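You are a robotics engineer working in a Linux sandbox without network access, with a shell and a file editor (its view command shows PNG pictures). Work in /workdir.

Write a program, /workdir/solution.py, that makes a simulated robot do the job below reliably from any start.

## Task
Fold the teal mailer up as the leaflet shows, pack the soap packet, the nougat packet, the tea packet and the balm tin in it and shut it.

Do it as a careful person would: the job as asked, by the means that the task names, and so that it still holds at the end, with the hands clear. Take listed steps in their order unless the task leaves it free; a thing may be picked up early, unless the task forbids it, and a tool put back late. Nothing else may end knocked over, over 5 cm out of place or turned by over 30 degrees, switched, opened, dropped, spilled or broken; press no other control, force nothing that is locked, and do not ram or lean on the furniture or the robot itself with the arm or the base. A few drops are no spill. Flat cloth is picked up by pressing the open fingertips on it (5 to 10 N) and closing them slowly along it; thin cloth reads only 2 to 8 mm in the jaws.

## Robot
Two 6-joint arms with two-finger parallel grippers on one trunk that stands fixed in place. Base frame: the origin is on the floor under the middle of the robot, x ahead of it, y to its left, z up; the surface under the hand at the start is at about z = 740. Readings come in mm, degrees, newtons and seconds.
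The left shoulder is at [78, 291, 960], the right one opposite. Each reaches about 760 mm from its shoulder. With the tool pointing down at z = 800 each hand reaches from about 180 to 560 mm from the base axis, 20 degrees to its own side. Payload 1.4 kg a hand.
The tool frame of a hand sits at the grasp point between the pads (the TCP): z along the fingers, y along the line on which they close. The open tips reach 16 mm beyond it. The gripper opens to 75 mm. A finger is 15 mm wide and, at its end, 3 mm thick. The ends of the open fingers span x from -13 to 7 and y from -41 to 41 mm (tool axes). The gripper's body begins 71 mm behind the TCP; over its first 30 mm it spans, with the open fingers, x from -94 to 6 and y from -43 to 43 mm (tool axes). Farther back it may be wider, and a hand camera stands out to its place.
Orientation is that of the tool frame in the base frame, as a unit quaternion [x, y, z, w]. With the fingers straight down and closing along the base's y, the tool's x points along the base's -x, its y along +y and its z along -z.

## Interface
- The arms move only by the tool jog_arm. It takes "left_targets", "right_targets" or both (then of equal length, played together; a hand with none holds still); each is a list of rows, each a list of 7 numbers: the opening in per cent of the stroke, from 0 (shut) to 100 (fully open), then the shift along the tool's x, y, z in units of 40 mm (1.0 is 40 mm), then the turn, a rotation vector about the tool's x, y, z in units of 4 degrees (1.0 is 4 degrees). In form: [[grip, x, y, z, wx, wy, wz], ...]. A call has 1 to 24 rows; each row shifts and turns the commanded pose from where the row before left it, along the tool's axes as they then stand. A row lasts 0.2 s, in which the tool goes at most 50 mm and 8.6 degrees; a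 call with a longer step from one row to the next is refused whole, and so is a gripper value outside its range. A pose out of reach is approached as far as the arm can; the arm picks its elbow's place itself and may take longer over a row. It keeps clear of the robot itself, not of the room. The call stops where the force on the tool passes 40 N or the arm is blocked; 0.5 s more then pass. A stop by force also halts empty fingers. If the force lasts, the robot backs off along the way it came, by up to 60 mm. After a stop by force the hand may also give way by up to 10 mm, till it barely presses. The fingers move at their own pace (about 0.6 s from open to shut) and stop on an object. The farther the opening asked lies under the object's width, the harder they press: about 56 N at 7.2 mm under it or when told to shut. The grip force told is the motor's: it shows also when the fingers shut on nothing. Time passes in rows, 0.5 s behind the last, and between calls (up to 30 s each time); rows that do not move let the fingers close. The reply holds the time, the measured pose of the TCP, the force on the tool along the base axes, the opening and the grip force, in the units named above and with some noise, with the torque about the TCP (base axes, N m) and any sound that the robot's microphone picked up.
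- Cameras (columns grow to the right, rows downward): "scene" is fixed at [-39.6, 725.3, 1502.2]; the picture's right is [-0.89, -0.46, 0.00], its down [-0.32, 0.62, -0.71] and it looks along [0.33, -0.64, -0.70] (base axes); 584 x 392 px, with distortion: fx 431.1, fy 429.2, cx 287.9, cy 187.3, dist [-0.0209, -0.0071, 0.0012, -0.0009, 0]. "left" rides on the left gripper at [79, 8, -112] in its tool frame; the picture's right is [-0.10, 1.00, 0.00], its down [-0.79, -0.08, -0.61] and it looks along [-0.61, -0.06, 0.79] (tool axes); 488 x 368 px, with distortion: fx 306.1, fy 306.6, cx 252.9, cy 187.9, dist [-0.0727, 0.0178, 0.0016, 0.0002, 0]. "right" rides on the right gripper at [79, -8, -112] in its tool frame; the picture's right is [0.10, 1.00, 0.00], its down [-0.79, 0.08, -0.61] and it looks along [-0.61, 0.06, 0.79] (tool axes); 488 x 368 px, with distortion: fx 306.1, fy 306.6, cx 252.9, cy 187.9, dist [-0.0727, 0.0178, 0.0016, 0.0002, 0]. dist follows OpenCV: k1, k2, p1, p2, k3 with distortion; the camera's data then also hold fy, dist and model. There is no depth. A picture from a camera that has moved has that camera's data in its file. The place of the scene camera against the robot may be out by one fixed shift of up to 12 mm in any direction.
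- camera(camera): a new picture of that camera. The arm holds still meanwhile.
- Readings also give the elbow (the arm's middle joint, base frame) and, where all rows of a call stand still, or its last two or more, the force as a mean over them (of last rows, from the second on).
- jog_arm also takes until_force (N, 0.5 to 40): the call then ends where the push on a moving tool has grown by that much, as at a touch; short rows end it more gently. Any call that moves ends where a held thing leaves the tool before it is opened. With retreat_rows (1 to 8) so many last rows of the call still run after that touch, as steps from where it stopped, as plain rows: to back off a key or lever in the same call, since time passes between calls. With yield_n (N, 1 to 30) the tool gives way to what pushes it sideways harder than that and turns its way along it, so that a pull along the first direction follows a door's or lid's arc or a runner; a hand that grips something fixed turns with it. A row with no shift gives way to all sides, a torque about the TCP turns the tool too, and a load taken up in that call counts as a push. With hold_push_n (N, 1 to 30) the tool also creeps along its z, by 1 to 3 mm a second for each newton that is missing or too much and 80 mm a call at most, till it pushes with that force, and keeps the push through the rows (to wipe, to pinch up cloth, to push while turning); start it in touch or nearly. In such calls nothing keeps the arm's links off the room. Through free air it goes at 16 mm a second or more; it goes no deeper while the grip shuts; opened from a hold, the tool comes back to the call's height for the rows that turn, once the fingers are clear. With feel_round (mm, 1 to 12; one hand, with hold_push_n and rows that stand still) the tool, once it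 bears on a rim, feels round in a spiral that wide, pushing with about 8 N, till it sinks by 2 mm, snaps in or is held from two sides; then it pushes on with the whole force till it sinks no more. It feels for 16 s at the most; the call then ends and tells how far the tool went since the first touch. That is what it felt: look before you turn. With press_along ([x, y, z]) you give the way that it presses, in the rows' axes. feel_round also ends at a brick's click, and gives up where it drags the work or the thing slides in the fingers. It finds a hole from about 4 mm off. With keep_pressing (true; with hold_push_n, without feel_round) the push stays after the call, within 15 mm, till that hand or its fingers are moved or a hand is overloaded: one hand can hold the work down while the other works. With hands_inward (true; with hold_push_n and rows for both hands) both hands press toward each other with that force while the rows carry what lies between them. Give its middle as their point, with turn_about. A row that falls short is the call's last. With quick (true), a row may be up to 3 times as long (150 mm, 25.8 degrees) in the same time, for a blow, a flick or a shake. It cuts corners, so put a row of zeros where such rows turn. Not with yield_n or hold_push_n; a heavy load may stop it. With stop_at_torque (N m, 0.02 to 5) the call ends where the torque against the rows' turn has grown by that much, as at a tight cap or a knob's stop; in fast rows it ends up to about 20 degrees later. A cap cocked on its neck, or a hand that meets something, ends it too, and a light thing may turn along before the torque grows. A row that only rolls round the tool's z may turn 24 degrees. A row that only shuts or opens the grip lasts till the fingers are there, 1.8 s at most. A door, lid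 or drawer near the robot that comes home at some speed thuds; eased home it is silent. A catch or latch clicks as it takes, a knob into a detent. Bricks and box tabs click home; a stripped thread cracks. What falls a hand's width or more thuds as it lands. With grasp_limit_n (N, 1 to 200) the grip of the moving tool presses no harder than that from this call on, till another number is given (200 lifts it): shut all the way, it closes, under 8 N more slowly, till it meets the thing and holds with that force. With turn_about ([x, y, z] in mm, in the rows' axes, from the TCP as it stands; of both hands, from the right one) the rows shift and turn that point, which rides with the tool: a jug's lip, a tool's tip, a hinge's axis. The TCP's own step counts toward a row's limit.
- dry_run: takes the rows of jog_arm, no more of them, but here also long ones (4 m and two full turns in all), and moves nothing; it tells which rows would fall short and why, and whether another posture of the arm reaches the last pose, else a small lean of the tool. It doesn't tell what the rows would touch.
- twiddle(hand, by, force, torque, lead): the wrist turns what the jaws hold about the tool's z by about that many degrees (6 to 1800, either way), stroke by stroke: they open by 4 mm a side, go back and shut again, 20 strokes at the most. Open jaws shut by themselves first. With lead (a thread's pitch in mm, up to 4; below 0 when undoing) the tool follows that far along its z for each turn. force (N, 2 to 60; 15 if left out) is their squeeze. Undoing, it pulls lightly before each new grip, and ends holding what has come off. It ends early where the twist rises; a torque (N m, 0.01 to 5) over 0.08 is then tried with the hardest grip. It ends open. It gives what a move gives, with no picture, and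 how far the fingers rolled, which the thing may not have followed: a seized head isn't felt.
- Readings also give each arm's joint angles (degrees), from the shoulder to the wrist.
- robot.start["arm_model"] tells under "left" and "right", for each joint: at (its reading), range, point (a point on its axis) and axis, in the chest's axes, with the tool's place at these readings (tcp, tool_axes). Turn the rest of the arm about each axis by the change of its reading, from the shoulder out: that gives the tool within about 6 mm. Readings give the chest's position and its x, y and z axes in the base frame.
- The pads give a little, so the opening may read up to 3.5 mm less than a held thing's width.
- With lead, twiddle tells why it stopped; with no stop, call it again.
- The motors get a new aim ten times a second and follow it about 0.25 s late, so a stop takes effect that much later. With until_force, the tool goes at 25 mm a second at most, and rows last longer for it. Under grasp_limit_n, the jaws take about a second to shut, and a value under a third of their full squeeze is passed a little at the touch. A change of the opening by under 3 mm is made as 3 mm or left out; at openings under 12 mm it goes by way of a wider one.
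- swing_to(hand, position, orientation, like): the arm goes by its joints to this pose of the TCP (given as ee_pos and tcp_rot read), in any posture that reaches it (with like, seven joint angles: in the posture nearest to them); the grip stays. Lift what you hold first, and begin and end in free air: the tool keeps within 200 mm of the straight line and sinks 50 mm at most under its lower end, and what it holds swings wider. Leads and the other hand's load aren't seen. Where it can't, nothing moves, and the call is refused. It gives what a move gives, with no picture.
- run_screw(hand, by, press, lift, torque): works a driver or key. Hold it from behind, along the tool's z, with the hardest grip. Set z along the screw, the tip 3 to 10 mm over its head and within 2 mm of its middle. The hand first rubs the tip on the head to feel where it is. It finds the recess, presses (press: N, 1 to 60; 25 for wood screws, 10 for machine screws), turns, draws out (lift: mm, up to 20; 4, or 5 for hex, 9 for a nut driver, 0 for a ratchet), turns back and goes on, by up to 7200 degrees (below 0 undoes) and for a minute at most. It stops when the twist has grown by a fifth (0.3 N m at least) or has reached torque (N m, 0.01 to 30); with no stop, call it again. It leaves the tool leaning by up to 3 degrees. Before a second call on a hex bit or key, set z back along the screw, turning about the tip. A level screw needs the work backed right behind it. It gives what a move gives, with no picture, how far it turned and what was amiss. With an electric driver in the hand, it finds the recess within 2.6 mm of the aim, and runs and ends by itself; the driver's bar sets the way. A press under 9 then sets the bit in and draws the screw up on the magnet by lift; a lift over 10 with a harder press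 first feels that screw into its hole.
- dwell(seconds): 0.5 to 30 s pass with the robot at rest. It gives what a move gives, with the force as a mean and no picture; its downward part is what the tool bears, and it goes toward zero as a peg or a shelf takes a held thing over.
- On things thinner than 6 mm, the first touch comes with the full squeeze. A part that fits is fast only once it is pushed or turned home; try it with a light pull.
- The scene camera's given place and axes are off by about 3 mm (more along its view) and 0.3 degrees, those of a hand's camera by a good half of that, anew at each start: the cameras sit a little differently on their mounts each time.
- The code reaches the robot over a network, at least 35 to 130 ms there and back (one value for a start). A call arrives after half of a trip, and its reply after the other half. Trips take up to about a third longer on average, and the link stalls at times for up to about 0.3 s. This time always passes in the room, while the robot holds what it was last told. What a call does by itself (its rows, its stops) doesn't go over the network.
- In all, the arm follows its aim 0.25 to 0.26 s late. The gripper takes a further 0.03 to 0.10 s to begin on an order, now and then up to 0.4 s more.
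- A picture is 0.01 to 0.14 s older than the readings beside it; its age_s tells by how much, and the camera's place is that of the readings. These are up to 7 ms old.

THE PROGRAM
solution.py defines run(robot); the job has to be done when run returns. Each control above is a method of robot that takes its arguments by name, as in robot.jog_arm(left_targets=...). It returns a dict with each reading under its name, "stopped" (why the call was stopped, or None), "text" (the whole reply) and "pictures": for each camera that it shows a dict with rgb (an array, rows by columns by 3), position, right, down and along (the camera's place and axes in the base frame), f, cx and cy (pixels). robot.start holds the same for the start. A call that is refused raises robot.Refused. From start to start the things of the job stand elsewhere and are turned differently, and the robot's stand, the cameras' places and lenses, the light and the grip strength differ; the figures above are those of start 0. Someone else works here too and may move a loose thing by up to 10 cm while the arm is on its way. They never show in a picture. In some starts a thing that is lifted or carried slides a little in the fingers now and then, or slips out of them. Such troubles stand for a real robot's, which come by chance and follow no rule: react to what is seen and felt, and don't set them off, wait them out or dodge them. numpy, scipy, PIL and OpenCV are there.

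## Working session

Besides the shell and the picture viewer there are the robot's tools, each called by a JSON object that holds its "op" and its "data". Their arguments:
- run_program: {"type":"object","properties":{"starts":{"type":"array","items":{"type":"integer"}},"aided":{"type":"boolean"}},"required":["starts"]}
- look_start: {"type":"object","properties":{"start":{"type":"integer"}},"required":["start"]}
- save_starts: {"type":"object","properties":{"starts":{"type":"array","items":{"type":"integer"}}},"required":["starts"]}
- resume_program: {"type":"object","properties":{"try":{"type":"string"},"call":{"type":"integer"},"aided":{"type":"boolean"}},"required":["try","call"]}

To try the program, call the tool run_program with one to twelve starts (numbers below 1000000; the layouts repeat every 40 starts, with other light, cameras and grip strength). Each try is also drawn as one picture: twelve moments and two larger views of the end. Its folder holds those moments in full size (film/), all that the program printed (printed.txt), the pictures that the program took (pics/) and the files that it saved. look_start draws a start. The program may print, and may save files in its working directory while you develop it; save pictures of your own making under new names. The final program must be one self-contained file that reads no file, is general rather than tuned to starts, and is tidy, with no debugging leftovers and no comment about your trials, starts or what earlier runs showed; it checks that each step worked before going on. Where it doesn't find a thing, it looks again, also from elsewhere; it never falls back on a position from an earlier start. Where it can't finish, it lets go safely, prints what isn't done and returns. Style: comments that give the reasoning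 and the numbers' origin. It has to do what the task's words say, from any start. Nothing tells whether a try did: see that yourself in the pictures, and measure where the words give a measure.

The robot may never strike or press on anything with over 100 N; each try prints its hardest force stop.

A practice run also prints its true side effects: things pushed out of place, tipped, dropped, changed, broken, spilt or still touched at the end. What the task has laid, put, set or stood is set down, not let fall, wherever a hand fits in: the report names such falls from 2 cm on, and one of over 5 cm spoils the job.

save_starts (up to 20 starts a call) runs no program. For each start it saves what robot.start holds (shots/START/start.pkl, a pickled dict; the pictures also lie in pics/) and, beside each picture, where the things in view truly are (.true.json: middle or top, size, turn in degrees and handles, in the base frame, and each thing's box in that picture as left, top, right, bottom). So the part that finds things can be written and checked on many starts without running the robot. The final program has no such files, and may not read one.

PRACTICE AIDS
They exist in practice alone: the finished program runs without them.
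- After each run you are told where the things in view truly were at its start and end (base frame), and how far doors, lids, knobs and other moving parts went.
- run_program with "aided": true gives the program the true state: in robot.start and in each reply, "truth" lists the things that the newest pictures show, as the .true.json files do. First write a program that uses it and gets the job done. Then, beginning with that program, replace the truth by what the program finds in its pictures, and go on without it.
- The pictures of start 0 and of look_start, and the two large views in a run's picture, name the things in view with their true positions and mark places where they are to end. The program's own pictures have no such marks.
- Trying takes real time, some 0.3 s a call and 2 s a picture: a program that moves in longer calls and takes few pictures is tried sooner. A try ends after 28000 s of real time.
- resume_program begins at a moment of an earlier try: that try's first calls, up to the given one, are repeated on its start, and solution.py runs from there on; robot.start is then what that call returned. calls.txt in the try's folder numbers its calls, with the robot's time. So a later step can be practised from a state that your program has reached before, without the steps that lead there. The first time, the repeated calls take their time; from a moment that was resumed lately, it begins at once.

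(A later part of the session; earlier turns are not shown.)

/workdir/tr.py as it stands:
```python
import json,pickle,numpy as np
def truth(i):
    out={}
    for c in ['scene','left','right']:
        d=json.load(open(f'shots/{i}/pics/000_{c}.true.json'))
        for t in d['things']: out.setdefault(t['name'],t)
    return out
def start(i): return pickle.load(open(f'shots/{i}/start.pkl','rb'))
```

{"op": "run_program", "data": {"starts": [1], "aided": true}}

```text
start 1: the program ran to its end; ended at 11 s after 16 calls; force stops 0; side effects: none; picture: runs/002_start1/film.png
truly, at the start (base frame, mm): teal mailer middle [455.0, -31.0, 741.0], turned -176.0 degrees; soap packet middle [672.0, 163.0, 751.0], turned 48.0 degrees; teal mailer inside top [455.0, -35.0, 743.0], turned -176.0 degrees; nougat packet middle [485.0, 163.0, 750.0], turned 162.0 degrees; tea packet middle [357.0, -493.0, 751.0], turned -107.0 degrees; balm tin middle [510.0, -445.0, 751.0], turned -77.0 degrees; teal mailer right lid wing middle [358.0, -207.0, 741.0], turned to 0.0 degrees (shut 90.0, open 0.0); teal mailer right back ear middle [341.0, -122.0, 741.0], turned to 0.0 degrees (shut 90.0, open 0.0); teal mailer lid middle [466.0, -200.0, 741.0], turned to -0.0 degrees (shut 90.0, open 0.0); teal mailer tuck flap middle [470.0, -280.0, 741.0], turned to -0.0 degrees (shut 90.0, open 0.0); teal mailer back wall middle [460.0, -116.0, 741.0], turned to -0.0 degrees (shut 90.0, open 0.0); teal mailer right outer wall middle [328.0, -39.0, 741.0], turned to -0.0 degrees (shut 90.0, open 0.0); teal mailer right wall top middle [296.0, -41.0, 741.0], turned to -0.0 degrees (shut 90.0, open 0.0); teal mailer right inner wall middle [264.0, -42.0, 741.0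], turned to -0.0 degrees (shut 90.0, open 0.0); teal mailer left lid wing middle [574.0, -194.0, 741.0], turned to 0.0 degrees (shut 90.0, open 0.0); teal mailer right front ear middle [330.0, 46.0, 741.0], turned to -0.0 degrees (shut 90.0, open 0.0)
truly, at the end (base frame, mm): teal mailer middle [455.0, -31.0, 741.0], turned -176.0 degrees; soap packet middle [672.0, 163.0, 751.0], turned 48.0 degrees; teal mailer inside top [455.0, -35.0, 743.0], turned -176.0 degrees; nougat packet middle [485.0, 163.0, 750.0], turned 162.0 degrees; tea packet middle [357.0, -493.0, 751.0], turned -107.0 degrees; balm tin middle [510.0, -445.0, 751.0], turned -77.0 degrees; teal mailer right lid wing middle [358.0, -207.0, 741.0], turned to 0.0 degrees (shut 90.0, open 0.0); teal mailer right back ear middle [341.0, -122.0, 741.0], turned to 0.0 degrees (shut 90.0, open 0.0); teal mailer lid middle [466.0, -200.0, 741.0], turned to -0.0 degrees (shut 90.0, open 0.0); teal mailer tuck flap middle [470.0, -280.0, 741.0], turned to -0.0 degrees (shut 90.0, open 0.0); teal mailer back wall middle [460.0, -116.0, 741.0], turned to -0.0 degrees (shut 90.0, open 0.0); teal mailer right outer wall middle [328.0, -39.0, 741.0], turned to -0.0 degrees (shut 90.0, open 0.0); teal mailer right wall top middle [296.0, -41.0, 741.0], turned to -0.0 degrees (shut 90.0, open 0.0); teal mailer right inner wall middle [264.0, -42.0, 741.0], turned to -0.0 degrees (shut 90.0, open 0.0); teal mailer left lid wing middle [574.0, -194.0, 741.0], turned to 0.0 degrees (shut 90.0, open 0.0); teal mailer right front ear middle [330.0, 46.0, 741.0], turned to -0.0 degrees (shut 90.0, open 0.0)
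truly, parts that move: teal mailer right lid wing turns from 90 (shut) to 0 (open) degrees: 0 at the start, 0 to 0 on the way, 0 at the end; teal mailer right back ear turns from 90 (shut) to 0 (open) degrees: 0 at the start, 0 to 0 on the way, 0 at the end; teal mailer lid turns from 90 (shut) to 0 (open) degrees: -0 at the start, -0 to -0 on the way, -0 at the end; teal mailer tuck flap turns from 90 (shut) to 0 (open) degrees: -0 at the start, -0 to -0 on the way, -0 at the end; teal mailer back wall turns from 90 (shut) to 0 (open) degrees: -0 at the start, -0 to -0 on the way, -0 at the end; teal mailer right outer wall turns from 90 (shut) to 0 (open) degrees: -0 at the start, -0 to -0 on the way, -0 at the end; teal mailer right wall top turns from 90 (shut) to 0 (open) degrees: -0 at the start, -0 to -0 on the way, -0 at the end; teal mailer right inner wall turns from 90 (shut) to 0 (open) degrees: -0 at the start, -0 to -0 on the way, -0 at the end
 'centre': [485.0, 163.0, 750.0], 'size': [72.0, 30.0, 20.0], 'yaw': 162.0, 'tilt': 0, 'foot_top_z': [740.0, 760.0]}, {'name': 'tea packet', 'centre': [357.0, -493.0, 751.0], 'size': [60.0, 44.0, 22.0], 'yaw': -107.0, 'tilt': 0, 'foot_top_z': [740.0, 762.0]}, {'name': 'balm tin', 'centre': [510.0, -445.0, 751.0], 'size': [45.0, 45.0, 22.0], 'yaw': -77.0, 'tilt': 0, 'foot_top_z': [740.0, 762.0]}, {'name': 'teal mailer right lid wing', 'centre': [358.0, -207.0, 741.0], 'handles': [[339.0, -220.0, 741.0]], 'moves': 'turns', 'axis': [-0.06, 1.0, 0.0], 'pivot': [379.0, -204.0, 741.0], 'now': 0.0, 'shut_open': [90.0, 0.0]}, {'name': 'teal mailer right back ear', 'centre': [341.0, -122.0, 741.0], 'handles': [[321.0, -119.0, 741.0]], 'moves': 'turns', 'axis': [-0.06, 1.0, 0.0], 'pivot': [366.0, -123.0, 741.0], 'now': 0.0, 'shut_open':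 [90.0, 0.0]}, {'name': 'teal mailer lid', 'centre': [466.0, -200.0, 741.0], 'moves': 'turns', 'axis': [-1.0, -0.06, 0.0], 'pivot': [462.0, -145.0, 741.0], 'now': -0.0, 'shut_open': [90.0, 0.0]}, {'name': 'teal mailer tuck flap', 'centre': [470.0, -280.0, 741.0], 'handles': [[472.0, -297.0, 741.0]], 'moves': 'turns', 'axis': [-1.0, -0.06, 0.0], 'pivot': [469.0, -254.0, 741.0], 'now': -0.0, 'shut_open': [90.0, 0.0]}, {'name': 'teal mailer back wall', 'centre': [460.0, -116.0, 741.0], 'moves': 'turns', 'axis': [-1.0, -0.06, 0.0], 'pivot': [459.0, -87.0, 741.0], 'now': -0.0, 'shut_open': [90.0, 0.0]}, {'name': 'teal mailer right outer wall', 'centre': [328.0, -39.0, 741.0], 'moves': 'turns', 'axis': [-0.06, 1.0, 0.0], 'pivot': [357.0, -37.0, 741.0], 'now': -0.0, 'shut_open': [90.0, 0.0]}, {'name': 'teal mailer right wall top', 'centre': [296.0, -41.0, 741.0], 'moves': 'turns', 'axis': [-0.06, 1.0, 0.0], 'pivot': [299.0, -40.0, 741.0], 'now': -0.0, 'shut_open': [90.0, 0.0]}, {'name': 'teal mailer right inner wall', 'centre': [264.0, -42.0, 741.0], 'handles': [[243.0, -44.0, 741.0]], 'moves': 'turns', 'axis': [-0.06, 1.0, 0.0], 'pivot': [292.0, -41.0, 741.0], 'now': -0.0, 'shut_open': [90.0, 0.0]}, {'name': 'teal mailer left lid wing', 'centre': [574.0, -194.0, 741.0], 'handles': [[594.0, -205.0, 741.0]], 'moves': 'turns', 'axis': [0.06, -1.0, 0.0], 'pivot': [552.0, -193.0, 741.0], 'now': 0.0, 'shut_open': [90.0, 0.0]}, {'name': 'teal mailer right front ear', 'centre': [330.0, 46.0, 741.0], 'handles': [[311.0, 41.0, 741.0]], 'moves': 'turns', 'axis': [-0.06, 1.0, 0.0], 'pivot': [355.0, 50.0, 741.0], 'now': -0.0, 'shut_open': [90.0, 0.0]}]
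```

```bash
cd /workdir; ls -R runs/002_start1; cut -c1-600 runs/002_start1/printed.txt; head -20 runs/002_start1/calls.txt | cut -c1-200
```

```text
runs/002_start1:
calls.txt
film
film.png
pics
printed.txt
solution.py

runs/002_start1/film:
00_0s.png
01_0s.png
02_6s.png
03_6s.png
04_6s.png
05_6s.png
06_11s.png
07_11s.png
08_11s.png
09_11s.png
10_11s.png
11_11s.png

runs/002_start1/pics:
000_left.json
000_left.png
000_right.json
000_right.png
000_scene.json
000_scene.png
018_right.json
018_right.png
/workdir/runs/002_start1 3.13.15 (main, Aug  5 2026, 12:25:43) [GCC 15.3.0] ['Refused', 'start']
dict_keys(['stopped', 'text', 'time', 'left_ee_pos', 'left_tcp_rot', 'left_force', 'left_wrist_torque', 'left_opening', 'left_grasp_force', 'left_joint angles', 'left_elbow', 'right_ee_pos', 'right_tcp_rot', 'right_force', 'right_wrist_torque', 'right_opening', 'right_grasp_force', 'right_joint angles', 'right_elbow', 'chest position', 'chest axes', 'truth', 'pictures', 'arm_model'])
dict_keys(['stopped', 'text', 'time', 'left_ee_pos', 'left_tcp_rot', 'left_force', 'left_wrist_torque', 'left_opening', 'left_grasp_force', 'left_joint angles', 'left_elbow', 'right_ee_pos', 'right_tcp_rot', 'right_force', 'right_wrist_torque', 'right_opening', 'right_grasp_force', 'right_joint angles', 'right_elbow', "right joints allow a turn about the tool's z of", 'chest position', 'chest axes', 'truth', 'pictures']) []
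time: 1.0
left_ee_pos: [291.8, 419.3, 974.8]
left_tcp_rot: [-0.002, 1.0, 0.008, 0.001]
left_force: [-0.1, 0.6, 0.6]
left_wrist_torque: [0.01, 0.0, 0.02]
left_opening: 75.0
left_grasp_force: 0.1
left_joint angles: [-23.0, 5.8, 0.0, 99.7, 74.1, 90.8, -22.8]
left_elbow: [103.0, 318.0, 1223.1]
right_ee_pos: [335.7, -207.4, 989.7]
right_tcp_rot: [0.002, 1.0, 0.001, -0.004]
right_force: [2.4, 1.1, 1.2]
right_wrist_torque: [0.03, -0.02, -0.03]
right_opening: 75.0
right_grasp_force: 0.0
right_joint angles: [15.9, 13.8, 0.0, 87.0, 79.7, 89.7, 16.2]
right_elbow: [139.7, -276.9, 1215.8]
right joints allow a turn about the tool's z of: [100.0, -140.0]
chest position: [-0.0, -0.1, 960.0]
chest axes: [[1.0, 0.0, 0.0], [0.0, 1.0, 0.0], [0.0, 0.0, 1.0]]
1.7 [335.8, -207.2, 989.7] [0.001, 1.0, 0.001, -0.004]
2.5 [335.8, -207.2, 989.7] [0.001, 1.0, 0.001, -0.004]
3.3 [335.8, -207.2, 989.7] [0.001, 1.0, 0.001, -0.004]
4.0 [336.3, -207.0, 989.5] [0.001, 1.0, 0.002, -0.003] [1.2, 0.5, 0.6]
4.9 [335.6, -207.1, 987.9] [0.002, 1.0, 0.002, -0.004] [4.5, 1.8, 1.5]
5.6 [335.8, -206.7, 985.4] [0.001, 1.0, 0.001, -0.004] [1.3, 0.0, 0.8]
6.4 [335.7, -206.7, 983.6] [0.001, 1.0, 0.001, -0.004] [1.8, 0.4, 1.5]
7.2 [336.0, -206.6, 982.2] [0.001, 1.0, 0.002, -0.004] [1.5, 0.3, 1.7]
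7.9 [335.9, -206.8, 980.2] [0.001, 1.0, 0.001, -0.004] [0.6, 0.8, 0.6]
8.7 [336.0, -207.1, 977.9] [0.002, 1.0, 0.001, -0.004] [1.3, 0.7, 2.5]
9.5 [335.9, -206.9, 975.9] [0.001, 1.0, 0.001, -0.004] [1.2, -0.5, 1.5]
10.2 [336.1, -206.9, 973.4] [0.001, 1.0, 0.001, -0.004] [1.1, 0.6, 0.4]
11.0 [336.1, -206.8, 971.4] [0.001, 1.0, 0.002, -0.004] [1.3, 0.3, -0.2]
{'stopped': None, 'text': 'right hand would fall short: row 1 (row 1: joint 4 at its end (1 is at the shoulder); short by 92.0 mm and 31.0 degrees; no clear posture reaches the last pose from here)', 'right hand would fall short': 'row 1 (row 1: joint 4 at its end (1 is at the shoulder); short by 92.0 mm and 31.0 degrees; no clear posture reaches the last pose from here)', 'truth': [{'name': 'teal mailer', 'centre': [455.0, -31.0, 741.0], 'size': [196.0, 113.0, 3.0], 'yaw': -176.0, 'tilt': 0, 'foot_top_z': [740.0, 743.0]}, {'name': 'soap packet', 'centre': [672.0, 163.0, 751.0], 'size': [58.0,
dict_keys(['stopped', 'text', 'taken', 'truth', 'pictures']) taken
[{'name': 'teal mailer', 'centre': [455.0, -31.0, 741.0], 'size': [196.0, 113.0, 3.0], 'yaw': -176.0, 'tilt': 0, 'foot_top_z': [740.0, 743.0]}, {'name': 'soap packet', 'centre': [672.0, 163.0, 751.0], 'size': [58.0, 40.0, 22.0], 'yaw': 48.0, 'tilt': 0, 'foot_top_z': [740.0, 762.0]}, {'name': 'teal mailer inside', 'top': [455.0, -35.0, 743.0], 'size': [152.0, 86.0], 'yaw': -176.0}, {'name': 'nougat packet', 'centre': [485.0, 163.0, 750.0], 'size': [72.0, 30.0, 20.0], 'yaw': 162.0, 'tilt': 0, 'foot_top_z': [740.0, 760.0]}, {'name': 'tea packet', 'centre': [357.0, -493.0, 751.0], 'size': [60.0, 4
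1 1.0 s jog_arm
2 1.7 s jog_arm
3 2.5 s jog_arm
4 3.3 s jog_arm
5 4.0 s jog_arm
6 4.9 s jog_arm
7 5.6 s jog_arm
8 6.4 s jog_arm
9 7.2 s jog_arm
10 7.9 s jog_arm
11 8.7 s jog_arm
12 9.5 s jog_arm
13 10.2 s jog_arm
14 11.0 s jog_arm
15 11.1 s dry_run
16 11.1 s camera
```

```bash
cd /workdir; cat > kin.py <<'E'
import numpy as np
from scipy.spatial.transform import Rotation as Rot
J=[0,1,3,4,5,6]
def rv(v): return Rot.from_rotvec(v).as_matrix()
def rodr(a,t):
    K=np.array([[0,-a[2],a[1]],[a[2],0,-a[0]],[-a[1],a[0],0]])
    return np.eye(3)+np.sin(t)*K+(1-np.cos(t))*K@K
def pose(p,R):
    T=np.eye(4);T[:3,:3]=R;T[:3,3]=p;return T
def inv(T):
    R=T[:3,:3].T;return pose(-R@T[:3,3],R)
class Kin:
    def __init__(s,st,h):
        m=st['arm_model'][h]; c=np.array(st['chest position'],float)
        s.q0=np.array(m['at'])[J]; s.rng=np.array(m['range'])[J]
        s.pt=np.array(m['point'])[J]+c; s.ax=np.array(m['axis'],float)[J]; s.ax/=np.linalg.norm(s.ax,axis=1)[:,None]
        s.T0=pose(np.array(m['tcp'])+c,Rot.from_matrix(np.array(m['tool_axes']).T).as_matrix())
    def fk(s,q,full=False):
        T=np.eye(4);P=[];A=[]
        for i in range(6):
            P.append(T[:3,:3]@s.pt[i]+T[:3,3]);A.append(T[:3,:3]@s.ax[i])
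            R=rodr(s.ax[i],np.radians(q[i]-s.q0[i]))
            T=T@pose(s.pt[i]-R@s.pt[i],R)
        T=T@s.T0
        return (T,np.array(P),np.array(A)) if full else T
    def ik(s,Tt,q,it=40):
        q=np.array(q,float)
        for _ in range(it):
            T,P,A=s.fk(q,True)
            e=np.r_[Tt[:3,3]-T[:3,3],200*Rot.from_matrix(Tt[:3,:3]@T[:3,:3].T).as_rotvec()]
            if np.linalg.norm(e)<.05:break
            Jm=np.vstack([np.cross(A,T[:3,3]-P).T,200*A.T])
            d=np.degrees(np.linalg.solve(Jm.T@Jm+25*np.eye(6),Jm.T@e))
            d*=min(1,20/np.abs(d).max())
            q=np.clip(q+d,s.rng[:,0],s.rng[:,1])
        return q,np.linalg.norm(e)
E
python3 -c "
from tr import *; from kin import *
np.set_printoptions(precision=2,suppress=True,linewidth=150)
for i in [0,1,5]:
  s=start(i)
  for h in ['left','right']:
    k=Kin(s,h); T,P,A=k.fk([0,0,90,0,90,0],True)
    if i<1: print(h);print(T);print(P);print(A)
    print(T[:3,3],T[:3,2],np.array(s[h+'_joint angles']))
"

```

```text
left
[[  -0.      0.      1.    565.24]
 [  -0.      1.     -0.    299.9 ]
 [  -1.     -0.     -0.   1240.  ]
 [   0.      0.      0.      1.  ]]
[[  60.    299.9   919.1 ]
 [  79.95  299.88  960.  ]
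 [  80.    299.87 1224.05]
 [ 324.98  299.87 1284.02]
 [ 399.03  299.9  1323.52]
 [ 434.28  299.88 1284.03]]
[[ 0.  0. -1.]
 [ 0.  1.  0.]
 [ 0.  1.  0.]
 [ 0.  1.  0.]
 [ 0. -0.  1.]
 [-1.  0.  0.]]
[ 565.24  299.9  1240.  ] [ 1. -0. -0.] [28.  11.6  0.  82.5 85.9 89.7 28.1]
right
[[  -0.     -0.      1.    565.37]
 [   0.      1.      0.   -300.09]
 [  -1.      0.     -0.   1240.05]
 [   0.      0.      0.      1.  ]]
[[  60.   -300.1   919.1 ]
 [  79.97 -300.06  960.  ]
 [  80.02 -300.01 1223.98]
 [ 325.02 -300.11 1284.02]
 [ 399.05 -300.11 1323.49]
 [ 434.32 -300.05 1284.02]]
[[ 0.  0.  1.]
 [-0.  1.  0.]
 [-0.  1. -0.]
 [-0.  1. -0.]
 [-0. -0. -1.]
 [ 1.  0. -0.]]
[ 565.37 -300.09 1240.05] [ 1.  0. -0.] [34.7 22.3  0.  84.4 73.3 89.6 34.6]
[ 565.27  299.97 1240.11] [1. 0. 0.] [-23.    5.8   0.   99.7  74.1  90.8 -22.8]
[ 565.31 -300.19 1240.03] [ 1. -0.  0.] [16.1 13.8  0.  95.6 70.8 89.7 16.2]
[ 565.28  300.26 1240.11] [ 1. -0. -0.] [18.  16.5  0.  92.1 71.  90.2 18.1]
[ 565.26 -299.71 1240.04] [ 1.  0. -0.] [44.4 17.7  0.  90.4 71.8 89.6 44.2]
```

```bash
cd /workdir; cat > lib.py <<'E'
import numpy as np, cv2, pickle, json, os
from scipy.spatial.transform import Rotation as Rot, Slerp
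from kin import *
np.set_printoptions(precision=1,suppress=True,linewidth=170)
H=('left','right')
def unit(v): v=np.array(v,float);return v/np.linalg.norm(v)
def Rz(d): return rodr([0,0,1],np.radians(d))
def Rx(d): return rodr([1,0,0],np.radians(d))
def Ry(d): return rodr([0,1,0],np.radians(d))
DOWN=np.diag([-1.,1,-1])
def down(yaw=0,pitch=0,roll=0):
    "yaw: heading of -x tool; pitch>0 fingers point forward along heading"
    return Rz(yaw)@Ry(-pitch)@Rx(roll)@DOWN
def log(*a):
    with open('log.txt','a') as f: print(*a,file=f)
class Bot:
    def __init__(s,robot):
        s.robot=robot; s.r=robot.start; s.n=0
        st=pickle.load(open('/workdir/shots/0/start.pkl','rb'))
        s.kin={h:Kin(st,h) for h in H}
        s.cmd={h:s.T(h) for h in H}; s.g={h:s.r[h+'_opening']/.75 for h in H}
        s.recs=[]
    def T(s,h): return pose(np.array(s.r[h+'_ee_pos']),Rot.from_quat(s.r[h+'_tcp_rot']).as_matrix())
    def q(s,h): return np.array(s.r[h+'_joint angles'])[J]
    def F(s,h): return np.array(s.r[h+'_force'])
    def play(s,paths,grips=None,**kw):
        "paths: hand-> list of poses (commanded), one per row"
        n=max(len(p) for p in paths.values()); rows={}
        for h,p in paths.items():
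            p=list(p)+[p[-1]]*(n-len(p)); c=s.cmd[h]; rr=[]
            g=(grips or {}).get(h,s.g[h]); g=np.broadcast_to(g,(n,)) if np.ndim(g)==0 else list(g)+[g[-1]]*(n-len(g))
            for T,gi in zip(p,g):
                d=inv(c)@T; c=T
                rr.append([float(np.clip(gi,0,100)),*(d[:3,3]/40),*(Rot.from_matrix(d[:3,:3]).as_rotvec(degrees=True)/4)])
            rows[h]=rr; paths[h]=p; s.g[h]=rr[-1][0]
        for i in range(0,n,24):
            s.r=s.robot.jog_arm(**{h+'_targets':rows[h][i:i+24] for h in rows},**kw); s.n+=1
            if s.r['stopped']:
                log('  stopped',s.n,s.r['stopped'])
                for h in rows: s.cmd[h]=s.T(h)
                return False
            for h in rows: s.cmd[h]=paths[h][min(i+24,n)-1]
            for l in s.r['text'].split('\n'):
                if 'sound' in l or 'short' in l or 'heard' in l: log('  ',s.n,l)
        return True
    def line(s,A,B,v=40,w=7.5,n=None):
        d=Rot.from_matrix(A[:3,:3].T@B[:3,:3]).as_rotvec()
        n=n or max(1,int(np.ceil(max(np.linalg.norm(B[:3,3]-A[:3,3])/v,np.degrees(np.linalg.norm(d))/w))))
        return [pose(A[:3,3]+(B[:3,3]-A[:3,3])*t,A[:3,:3]@rv(d*t)) for t in np.arange(1,n+1)/n]
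    def go(s,v=40,w=7.5,grips=None,kw={},**tg):
        paths={}
        for h,Ts in tg.items():
            if not isinstance(Ts,list):Ts=[Ts]
            c=s.cmd[h];p=[]
            for T in Ts: p+=s.line(c,T,v,w);c=T
            paths[h]=p
        return s.play(paths,grips,**kw)
    def grip(s,h,mm,**kw): return s.play({h:[s.cmd[h]]},{h:mm/.75},**kw)
    def pic(s,c):
        r=s.robot.camera(camera=c); s.n+=1; p=r['pictures'][c]; s.truth={t['name']:t for t in r.get('truth',[])}
        s.recs.append(dict(cam=c,pic=p,r={k:v for k,v in s.r.items() if k not in('pictures','truth')},truth=s.truth,cmd=dict(s.cmd),n=s.n))
        return p
    def save(s): pickle.dump(s.recs,open('recs.pkl','wb'))
E
cat > solution.py <<'E'
import sys; sys.path.insert(0,'/workdir')
from lib import *
def run(robot):
    b=Bot(robot)
    b.go(left=pose([200,450,1000],down(30)),right=pose([200,-450,1000],down(-30)))
    b.pic('scene')
    for p,y,pi in [([560,-130,1010],20,35),([600,-90,1010],15,30),([580,-200,990],5,30)]:
        b.go(right=pose(p,down(y,pi)));log(p,b.T('right')[:3,3],b.q('right'));b.pic('right')
    for p,y,pi in [([380,-150,950],20,-10),([380,-50,950],40,-10),([300,-100,850],40,0),([400,-100,850],0,0),([400,-100,850],90,0),([400,-100,850],-60,0),([500,-100,800],20,10),([330,-200,800],20,0),([330,0,800],20,0),([330,0,800],100,0),([450,-30,900],40,-20),([450,-30,800],40,30),([450,-30,800],120,30)]:
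        b.go(right=pose(p,down(y,pi)));log(p,b.T('right')[:3,3],b.q('right'),b.F('right'));b.pic('right')
    b.save()
E
```

```text
(no output)
```

{"op": "run_program", "data": {"starts": [1]}}

```text
start 1: the program ran to its end; ended at 38 s after 34 calls; force stops 0; side effects: welcome mailer is still touched; picture: runs/003_start1/film.png
truly, at the start (base frame, mm): teal mailer middle [455.0, -31.0, 741.0], turned -176.0 degrees; soap packet middle [672.0, 163.0, 751.0], turned 48.0 degrees; teal mailer inside top [455.0, -35.0, 743.0], turned -176.0 degrees; nougat packet middle [485.0, 163.0, 750.0], turned 162.0 degrees; tea packet middle [357.0, -493.0, 751.0], turned -107.0 degrees; balm tin middle [510.0, -445.0, 751.0], turned -77.0 degrees; teal mailer right lid wing middle [358.0, -207.0, 741.0], turned to 0.0 degrees (shut 90.0, open 0.0); teal mailer right back ear middle [341.0, -122.0, 741.0], turned to 0.0 degrees (shut 90.0, open 0.0); teal mailer lid middle [466.0, -200.0, 741.0], turned to -0.0 degrees (shut 90.0, open 0.0); teal mailer tuck flap middle [470.0, -280.0, 741.0], turned to -0.0 degrees (shut 90.0, open 0.0); teal mailer back wall middle [460.0, -116.0, 741.0], turned to -0.0 degrees (shut 90.0, open 0.0); teal mailer right outer wall middle [328.0, -39.0, 741.0], turned to -0.0 degrees (shut 90.0, open 0.0); teal mailer right wall top middle [296.0, -41.0, 741.0], turned to -0.0 degrees (shut 90.0, open 0.0); teal mailer right inner wall middle [264.0, -42.0, 741.0], turned to -0.0 degrees (shut 90.0, open 0.0); teal mailer left lid wing middle [574.0, -194.0, 741.0], turned to 0.0 degrees (shut 90.0, open 0.0); teal mailer right front ear middle [330.0, 46.0, 741.0], turned to -0.0 degrees (shut 90.0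, open 0.0)
truly, at the end (base frame, mm): teal mailer middle [456.0, -32.0, 741.0], turned -176.0 degrees; soap packet middle [672.0, 163.0, 751.0], turned 48.0 degrees; teal mailer inside top [457.0, -36.0, 743.0], turned -176.0 degrees; nougat packet middle [485.0, 163.0, 750.0], turned 162.0 degrees; tea packet middle [357.0, -493.0, 751.0], turned -107.0 degrees; balm tin middle [510.0, -445.0, 751.0], turned -77.0 degrees; teal mailer right outer wall middle [329.0, -40.0, 742.0], turned to 0.0 degrees (shut 90.0, open 0.0); teal mailer front wall middle [451.0, 53.0, 742.0], turned to 0.0 degrees (shut 90.0, open 0.0); teal mailer back wall middle [462.0, -117.0, 741.0], turned to -0.0 degrees (shut 90.0, open 0.0); teal mailer right front ear middle [331.0, 45.0, 742.0], turned to 0.0 degrees (shut 90.0, open 0.0); teal mailer right wall top middle [297.0, -42.0, 742.0], turned to -0.0 degrees (shut 90.0, open 0.0); teal mailer right back ear middle [342.0, -123.0, 742.0], turned to 0.0 degrees (shut 90.0, open 0.0); teal mailer right inner wall middle [265.0, -44.0, 742.0], turned to -0.0 degrees (shut 90.0, open 0.0); teal mailer left outer wall middle [584.0, -24.0, 742.0], turned to 0.0 degrees (shut 90.0, open 0.0); teal mailer lid middle [467.0, -201.0, 742.0], turned to 0.0 degrees (shut 90.0, open 0.0); teal mailer right lid wing middle [359.0, -209.0, 742.0], turned to 0.0 degrees (shut 90.0, open 0.0)
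truly, parts that move: teal mailer right lid wing turns from 90 (shut) to 0 (open) degrees: 0 at the start, 0 to 0 on the way, 0 at the end; teal mailer right back ear turns from 90 (shut) to 0 (open) degrees: 0 at the start, 0 to 0 on the way, 0 at the end; teal mailer lid turns from 90 (shut) to 0 (open) degrees: -0 at the start, -0 to -0 on the way, 0 at the end; teal mailer tuck flap turns from 90 (shut) to 0 (open) degrees: -0 at the start, -0 to -0 on the way, -0 at the end; teal mailer back wall turns from 90 (shut) to 0 (open) degrees: -0 at the start, -0 to -0 on the way, -0 at the end; teal mailer right outer wall turns from 90 (shut) to 0 (open) degrees: -0 at the start, -0 to -0 on the way, 0 at the end; teal mailer right wall top turns from 90 (shut) to 0 (open) degrees: -0 at the start, -0 to -0 on the way, -0 at the end; teal mailer right inner wall turns from 90 (shut) to 0 (open) degrees: -0 at the start, -0 to -0 on the way, -0 at the end
```

```bash
cd /workdir; cat runs/003_start1/log.txt; ls runs/003_start1/pics | grep png | tr '\n' ' '
cat > mont.py <<'E'
import sys,glob,cv2,numpy as np,os
# mont.py out cols scale files...
out,cols,sc=sys.argv[1],int(sys.argv[2]),float(sys.argv[3])
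fs=sys.argv[4:]
ims=[]
for f in fs:
    im=cv2.imread(f); im=cv2.resize(im,None,fx=sc,fy=sc,interpolation=cv2.INTER_CUBIC if sc>1 else cv2.INTER_AREA)
    cv2.putText(im,os.path.basename(f)[:-4],(3,14),0,.5,(0,0,0),3);cv2.putText(im,os.path.basename(f)[:-4],(3,14),0,.5,(0,255,255),1);ims.append(im)
h=max(i.shape[0] for i in ims);w=max(i.shape[1] for i in ims)
rows=(len(ims)+cols-1)//cols
M=np.zeros((rows*h,cols*w,3),np.uint8)
for k,i in enumerate(ims): M[k//cols*h:k//cols*h+i.shape[0],k%cols*w:k%cols*w+i.shape[1]]=i
cv2.imwrite(out,M)
E
python3 mont.py v/a.png 4 0.9 $(ls runs/003_start1/pics/*right.png | tail -16)
```

```text
[560, -130, 1010] [ 558.5 -131.4 1012.8] [18.5 37.4 51.4 56.1 89.2 -0.8]
   5 right hand out of reach, approached as far as the arm can: row 1 (row 1: the arm can't take that pose from this posture; short by 4.0 mm and 0.0 degrees)
[600, -90, 1010] [ 574.8 -114.5 1009.7] [20.  55.6 18.  74.1 90.9  1.8]
[580, -200, 990] [ 561.7 -223.5  979.8] [ 8.6 34.2 63.  51.1 90.   1. ]
[380, -150, 950] [ 364.9 -182.9  939.4] [21.5 28.9 79.  79.  90.6 -1.3] [4.8 1.2 0. ]
[380, -50, 950] [358.1 -81.5 941.2] [37.5 39.6 61.5 85.4 91.5 -4.9] [1.  0.3 1.4]
[300, -100, 850] [ 288.5 -135.2  835.3] [ 37.3  17.9 118.   41.5  91.1  -5.3] [ 4.8  2.8 -1. ]
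[400, -100, 850] [ 385.7 -129.6  841. ] [25.2 32.8 94.  50.1 90.5 22.2] [-3.4 -1.6  0.3]
[400, -100, 850] [ 386.  -129.8  839.3] [ 33.7  29.5 100.1  47.7  90.7 -58.8] [ 3.7  1.9 -0.7]
[400, -100, 850] [ 386.  -129.7  838.5] [ 21.   26.7 104.5  45.9  90.2  78.1] [ 0.9 -0.1 -0.6]
[500, -100, 800] [ 488.2 -126.2  797.1] [22.3 48.3 77.4 41.3 90.4  0. ] [-6.  -3.6  0.7]
[330, -200, 800] [ 322.6 -231.   784.8] [ 15.8  22.9 125.2  29.   90.   -6.7] [ 3.1  0.6 -1.1]
[330, 0, 800] [312.5 -32.  788.9] [44.6 38.4 97.9 40.8 91.  21.7] [-3.6 -3.5  1.4]
[330, 0, 800] [314.2 -33.5 786.2] [ 52.4  37.1 101.5  39.4  91.7 -50.2] [ 2.7  3.1 -1.1]
   29 right hand out of reach, approached as far as the arm can: row 7 (row 7: joint 4 at its end (1 is at the shoulder); short by 12.0 mm and 4.0 degrees)
[450, -30, 900] [394.3 -50.  864.1] [ 40.3  60.6  42.8  87.4  93.7 -19.8] [6.2 4.3 1.9]
[450, -30, 800] [402.5 -37.2 764.9] [ 33.5  34.  120.5  -9.6  74.1 -21.7] [-0.3  0.   2.4]
[450, -30, 800] [401.9 -38.3 766.5] [  30.    47.4   88.9   48.    57.3 -113.2] [-0.2  0.3  2.5]
000_left.png 000_right.png 000_scene.png 002_scene.png 004_right.png 006_right.png 009_right.png 011_right.png 013_right.png 015_right.png 018_right.png 020_right.png 023_right.png 025_right.png 027_right.png 030_right.png 032_right.png 034_right.png 037_right.png 039_right.png 
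```

View /workdir/v/a.png

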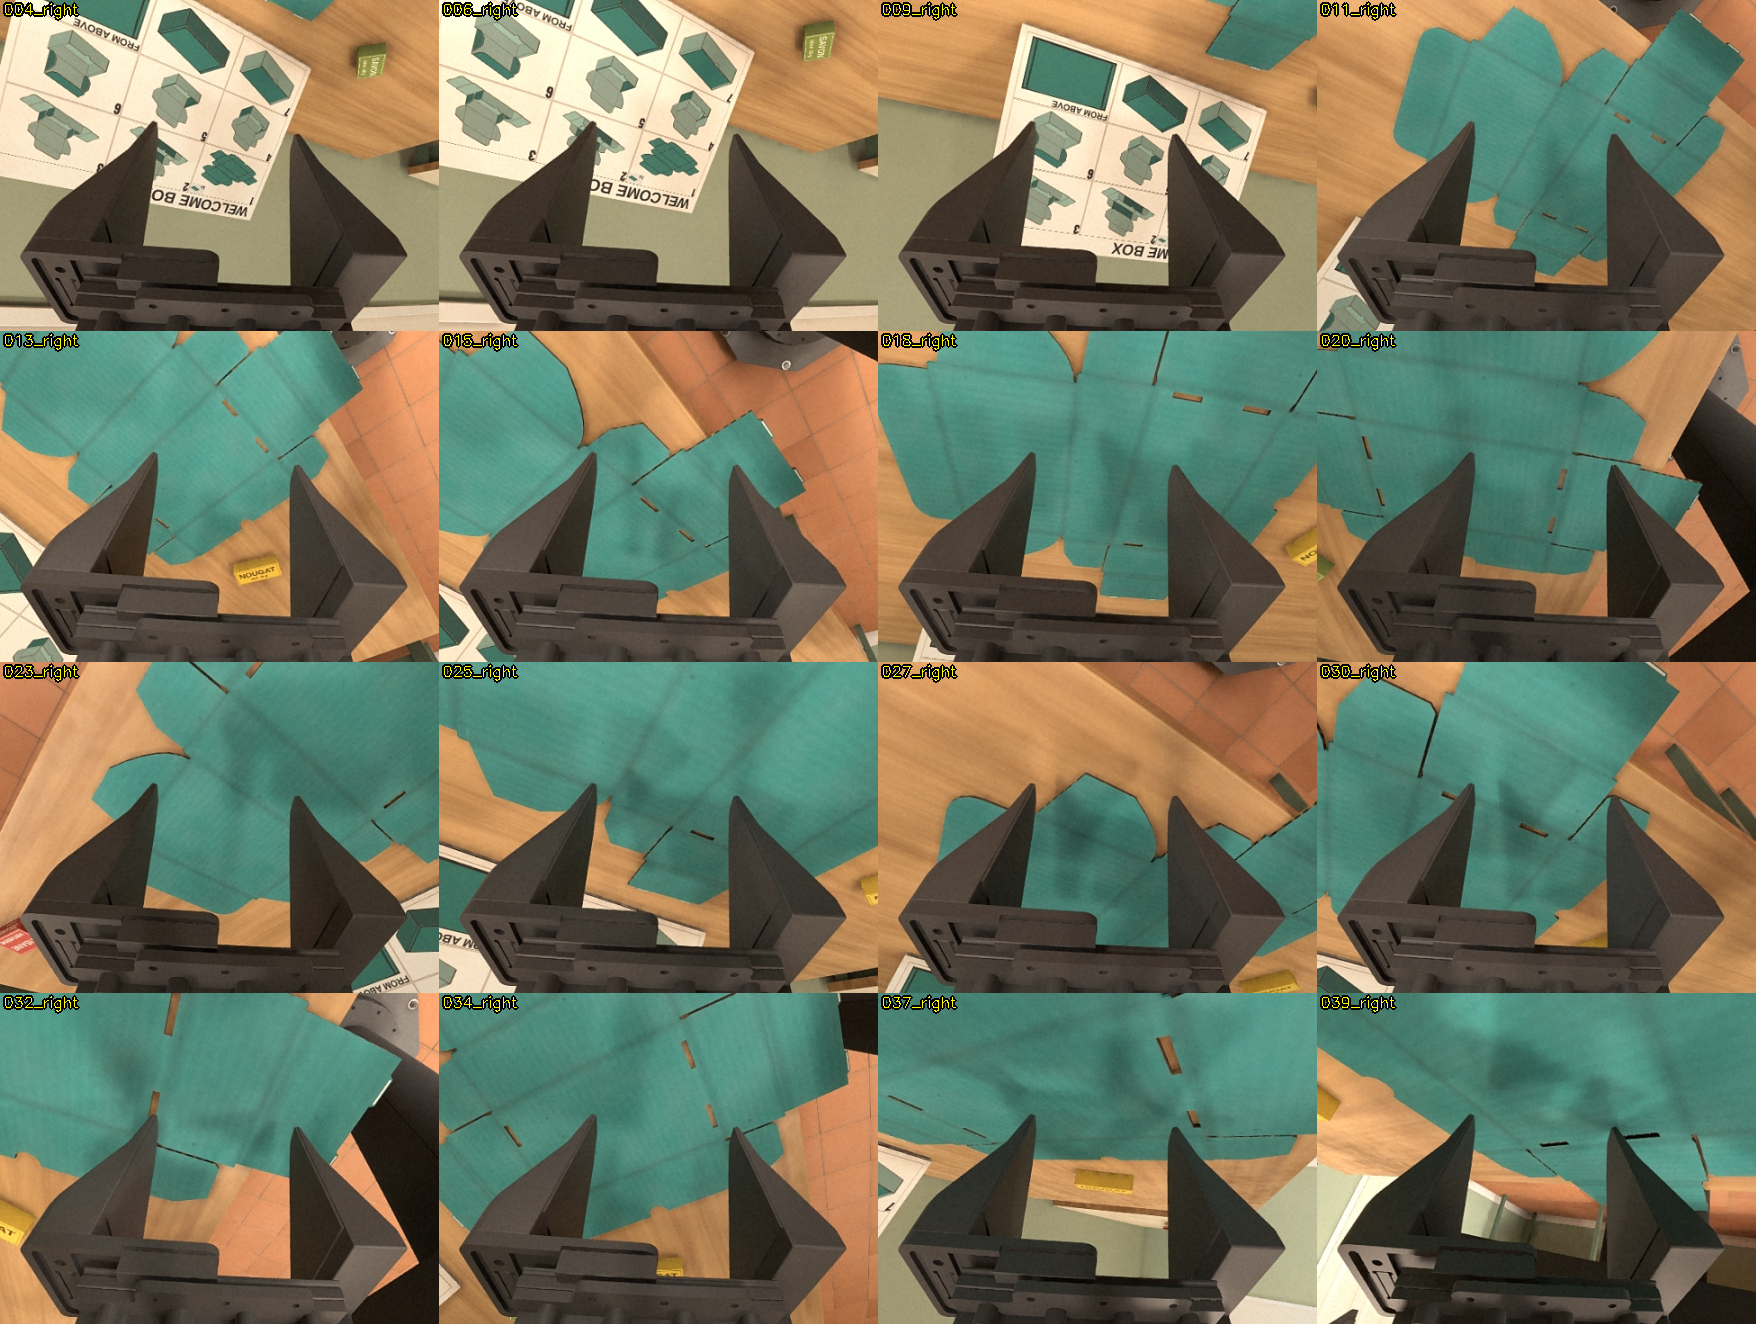

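```bash
cd /workdir; python3 -c "
import cv2,numpy as np
a=[cv2.rotate(cv2.imread(f'runs/003_start1/pics/{n}_right.png'),cv2.ROTATE_180) for n in ['004','009']]
s=cv2.imread('runs/003_start1/pics/002_scene.png')
A=cv2.resize(a[0][120:368,130:488],None,fx=3,fy=3,interpolation=cv2.INTER_LANCZOS4)
B=cv2.resize(a[1][70:350,40:380],None,fx=2.6,fy=2.6,interpolation=cv2.INTER_LANCZOS4)
S=cv2.resize(s[50:300,20:230],None,fx=3,fy=3,interpolation=cv2.INTER_LANCZOS4)
M=np.zeros((1500,1750,3),np.uint8);M[:A.shape[0],:A.shape[1]]=A;M[750:750+B.shape[0],:B.shape[1]]=B;M[:750,1100:1100+S.shape[1]]=S
s=cv2.imread('shots/6/pics/000_scene.png');S=cv2.resize(s[30:280,0:200],None,fx=3,fy=3,interpolation=cv2.INTER_LANCZOS4);M[750:,1100:1700]=S
cv2.imwrite('v/a.png',M)"
```

```text
(no output)
```

View /workdir/v/a.png

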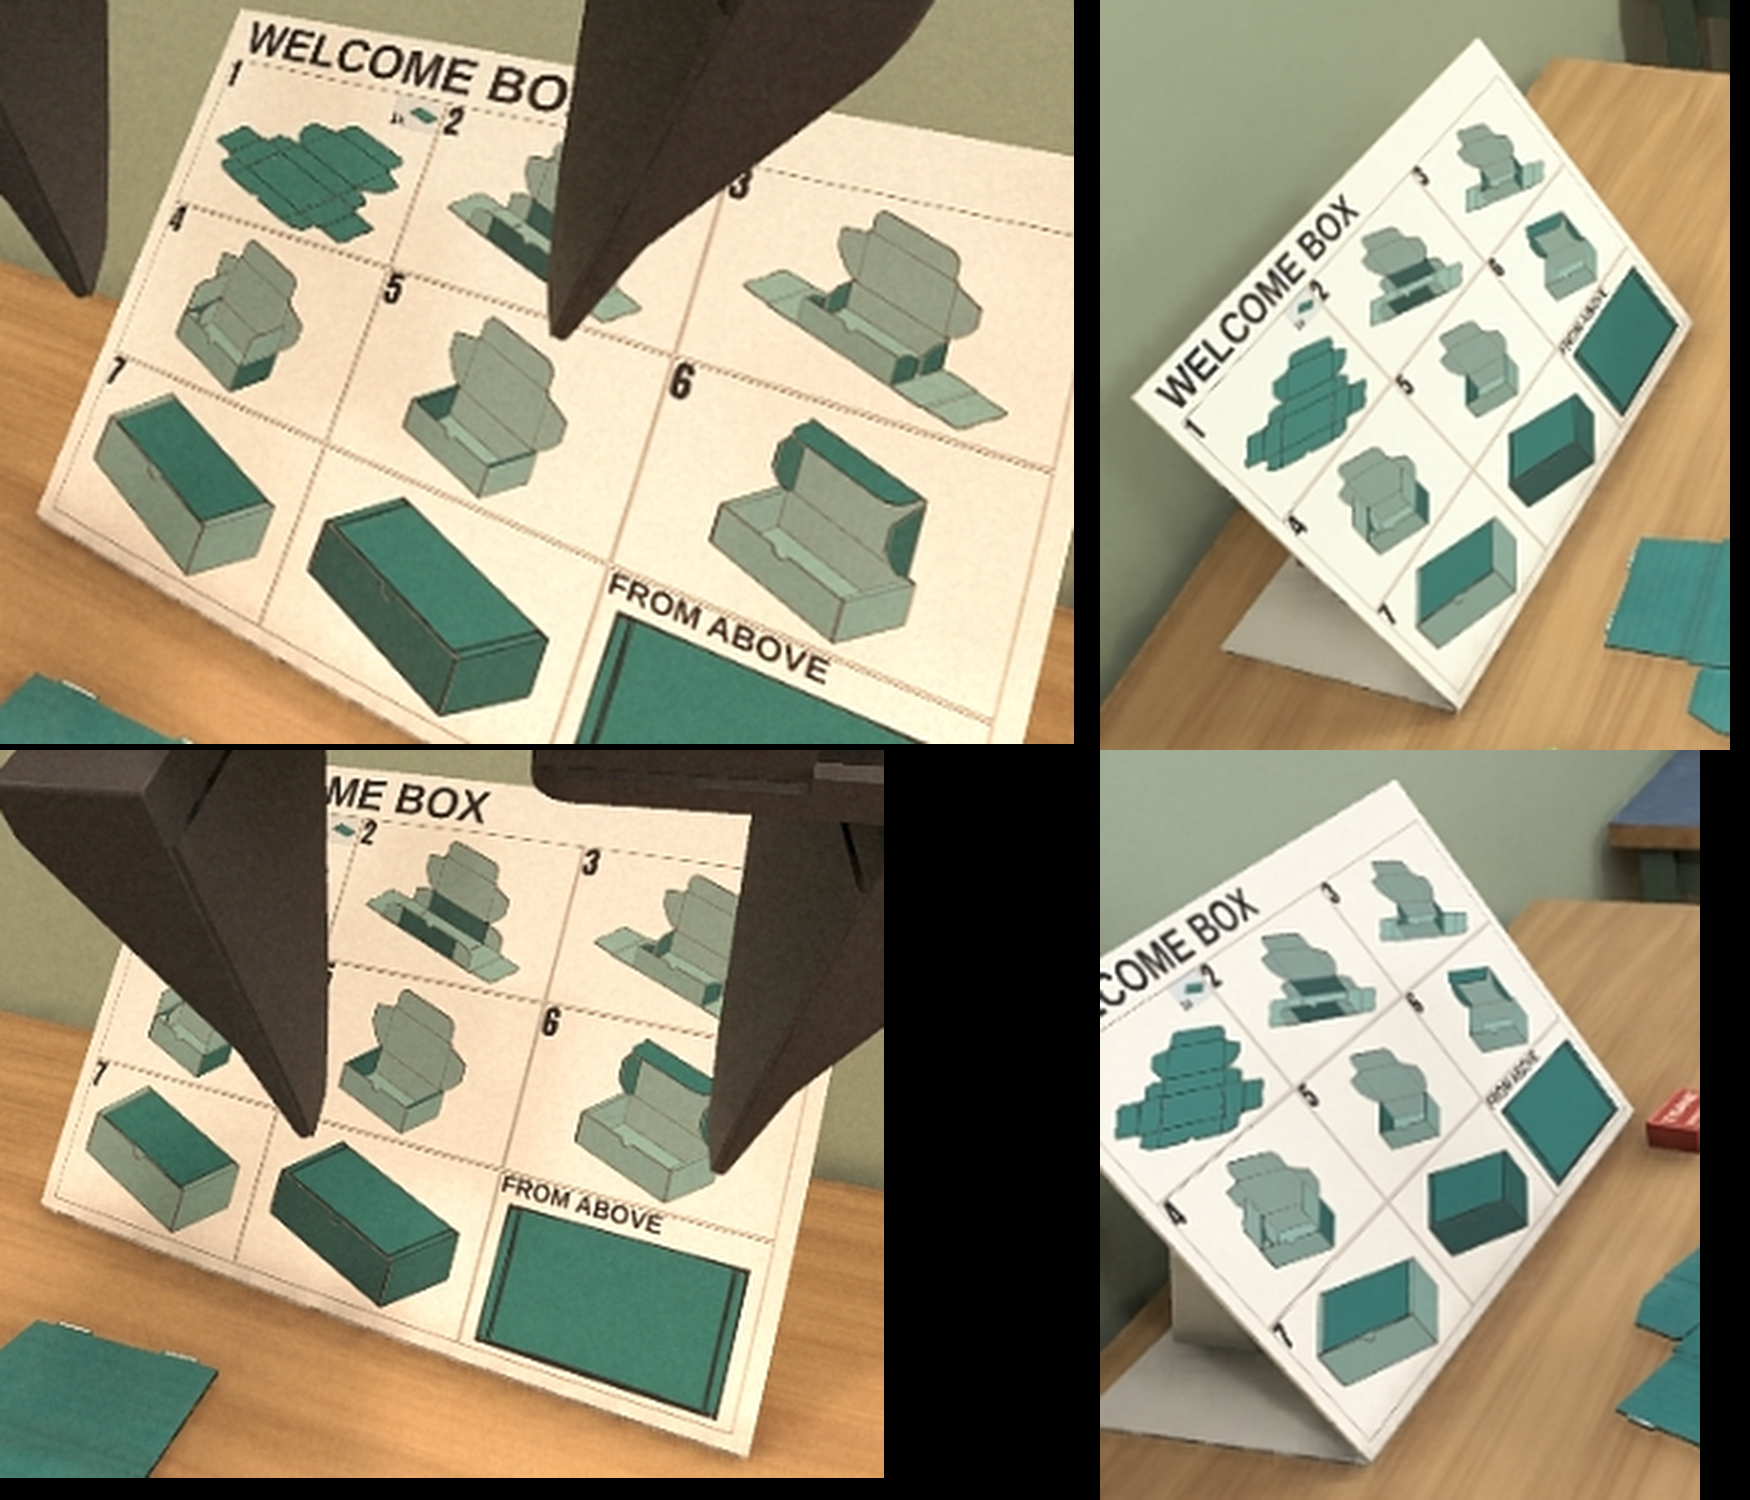

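```bash
cd /workdir; cat > geo0.py <<'E'
from tr import *
from scipy.optimize import least_squares
np.set_printoptions(precision=1,suppress=True,linewidth=150)
obs=[]
for i in range(20):
    T=truth(i)
    for n,t in T.items():
        if not n.startswith('teal'):continue
        for k in('centre','pivot','top','handles'):
            if k in t: obs.append((i,n[12:]+':'+k,np.array(t[k] if k!='handles' else t[k][0])[:2]))
keys=sorted({o[1] for o in obs})
P=np.array([[*truth(i)['teal mailer']['centre'][:2],np.radians(truth(i)['teal mailer']['yaw'])] for i in range(20)])
R=lambda a:np.array([[np.cos(a),-np.sin(a)],[np.sin(a),np.cos(a)]])
for it in range(30):
    M={k:np.mean([R(P[i,2]).T@(p-P[i,:2]) for i,kk,p in obs if kk==k],0) for k in keys}
    for i in range(20):
        A=np.array([M[k] for j,k,p in obs if j==i]);B=np.array([p for j,k,p in obs if j==i])
        a=A-A.mean(0);b=B-B.mean(0);th=np.arctan2((a[:,0]*b[:,1]-a[:,1]*b[:,0]).sum(),(a*b).sum())
        P[i]=[*(B.mean(0)-R(th)@A.mean(0)),th]
for k in keys: print(k,M[k],end='; ')
np.save('truepose.npy',P)
print(P[1],np.degrees(P[1,2]))
E
python3 geo0.py
```

```text
:centre [ 0. -0.]; back wall:centre [ 0.2 85.8]; back wall:pivot [ 0.1 56.6]; front wall:centre [ -0. -85.]; front wall:pivot [ -0.1 -56.3]; inside:top [0.2 4.1]; left back ear:centre [-119.7   84.4]; left back ear:handles [-139.4   80.7]; left back ear:pivot [-94.9  86.5]; left front ear:centre [-120.   -83.7]; left front ear:handles [-139.6  -79.9]; left front ear:pivot [-95.2 -85.9]; left inner wall:centre [-191.7    0.3]; left inner wall:handles [-212.4    0.5]; left inner wall:pivot [-162.9    0.2]; left lid wing:centre [-108.   170.6]; left lid wing:handles [-127.7  182.4]; left lid wing:pivot [-86.9 168. ]; left outer wall:centre [-127.5    0.4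]; left outer wall:pivot [-98.2   0.2]; left wall top:centre [-159.9    0.4]; left wall top:pivot [-156.2    0.3]; lid:centre [  0.2 169.7]; lid:pivot [  0.2 114.7]; right back ear:centre [120.   84.2]; right back ear:handles [139.5  80.2]; right back ear:pivot [95.1 86.5]; right front ear:centre [119.6 -84.1]; right front ear:handles [139.3 -80.3]; right front ear:pivot [ 94.7 -86.3]; right inner wall:centre [191.8  -0.4]; right inner wall:handles [212.5  -0.2]; right inner wall:pivot [163.  -0.]; right lid wing:centre [108.5 170.4]; right lid wing:handles [128.3 182. ]; right lid wing:pivot [ 87.3 167.8]; right outer wall:centre [127.6  -0.1]; right outer wall:pivot [98.4  0.1]; right wall top:centre [159.8   0.2]; right wall top:pivot [156.4  -0. ]; tuck flap:centre [  0.3 250. ]; tuck flap:handles [  0.3 267.5]; tuck flap:pivot [  0.3 224.3]; [455.2 -30.5  -3.1] -176.37959925016992
```

```bash
cd /workdir; cat > cam.py <<'E'
import numpy as np,cv2
from kin import *
def KD(p): return np.array([[p['f'],0,p['cx']],[0,p.get('fy',p['f']),p['cy']],[0,0,1]]),np.array(p.get('dist',np.zeros(5)),float)
def camT(p): return pose(np.array(p['position']),Rot.from_matrix(np.array([p['right'],p['down'],p['along']]).T).as_matrix())
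def proj(p,X,T=None):
    T=camT(p) if T is None else T
    X=(np.asarray(X,float)-T[:3,3])@T[:3,:3]
    z=np.maximum(X[...,2],1);x=X[...,0]/z;y=X[...,1]/z;k1,k2,p1,p2,k3=p['dist'];r2=np.minimum(x*x+y*y,2.0)
    f=1+k1*r2+k2*r2*r2+k3*r2**3
    return np.stack([p['f']*(x*f+2*p1*x*y+p2*(r2+2*x*x))+p['cx'],p['fy']*(y*f+p1*(r2+2*y*y)+2*p2*x*y)+p['cy']],-1)
def rays(p,uv,T=None):
    T=camT(p) if T is None else T
    K,D=KD(p);n=cv2.undistortPoints(np.asarray(uv,float).reshape(-1,1,2),K,D).reshape(-1,2)
    return np.c_[n,np.ones(len(n))]@T[:3,:3].T
def onz(p,uv,z,T=None):
    T=camT(p) if T is None else T
    d=rays(p,uv,T);return T[:3,3]+d*((z-T[2,3])/d[:,2])[:,None]
def rectify(p,Tc,x0,x1,y0,y1,z,s,img=None):
    X,Y=np.meshgrid(np.arange(x0,x1,1/s),np.arange(y1,y0,-1/s))
    uv=proj(p,np.stack([X,Y,np.full_like(X,z)],-1),Tc).astype(np.float32)
    return cv2.remap(p['rgb'] if img is None else img,uv[...,0],uv[...,1],cv2.INTER_CUBIC)
E
python3 -c "
from cam import *;import pickle
P=np.load('truepose.npy')[1]
B=pose([P[0],P[1],740],rodr([0,0,1],P[2]))
R=pickle.load(open('runs/003_start1/recs.pkl','rb'))
p=R[0]['pic']
im=rectify(p,inv(B)@camT(p),-250,250,-150,310,3,3)
for x in [-163,-156.3,-98.3,0,98.3,156.3,163]: cv2.line(im,(int((x+250)*3),0),(int((x+250)*3),1400),(255,0,0),1)
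for y in [-56.4,56.4,114.6,224.3]: cv2.line(im,(0,int((310-y)*3)),(1500,int((310-y)*3)),(255,0,0),1)
cv2.imwrite('v/a.png',im[...,::-1])
"
```

```text
(no output)
```

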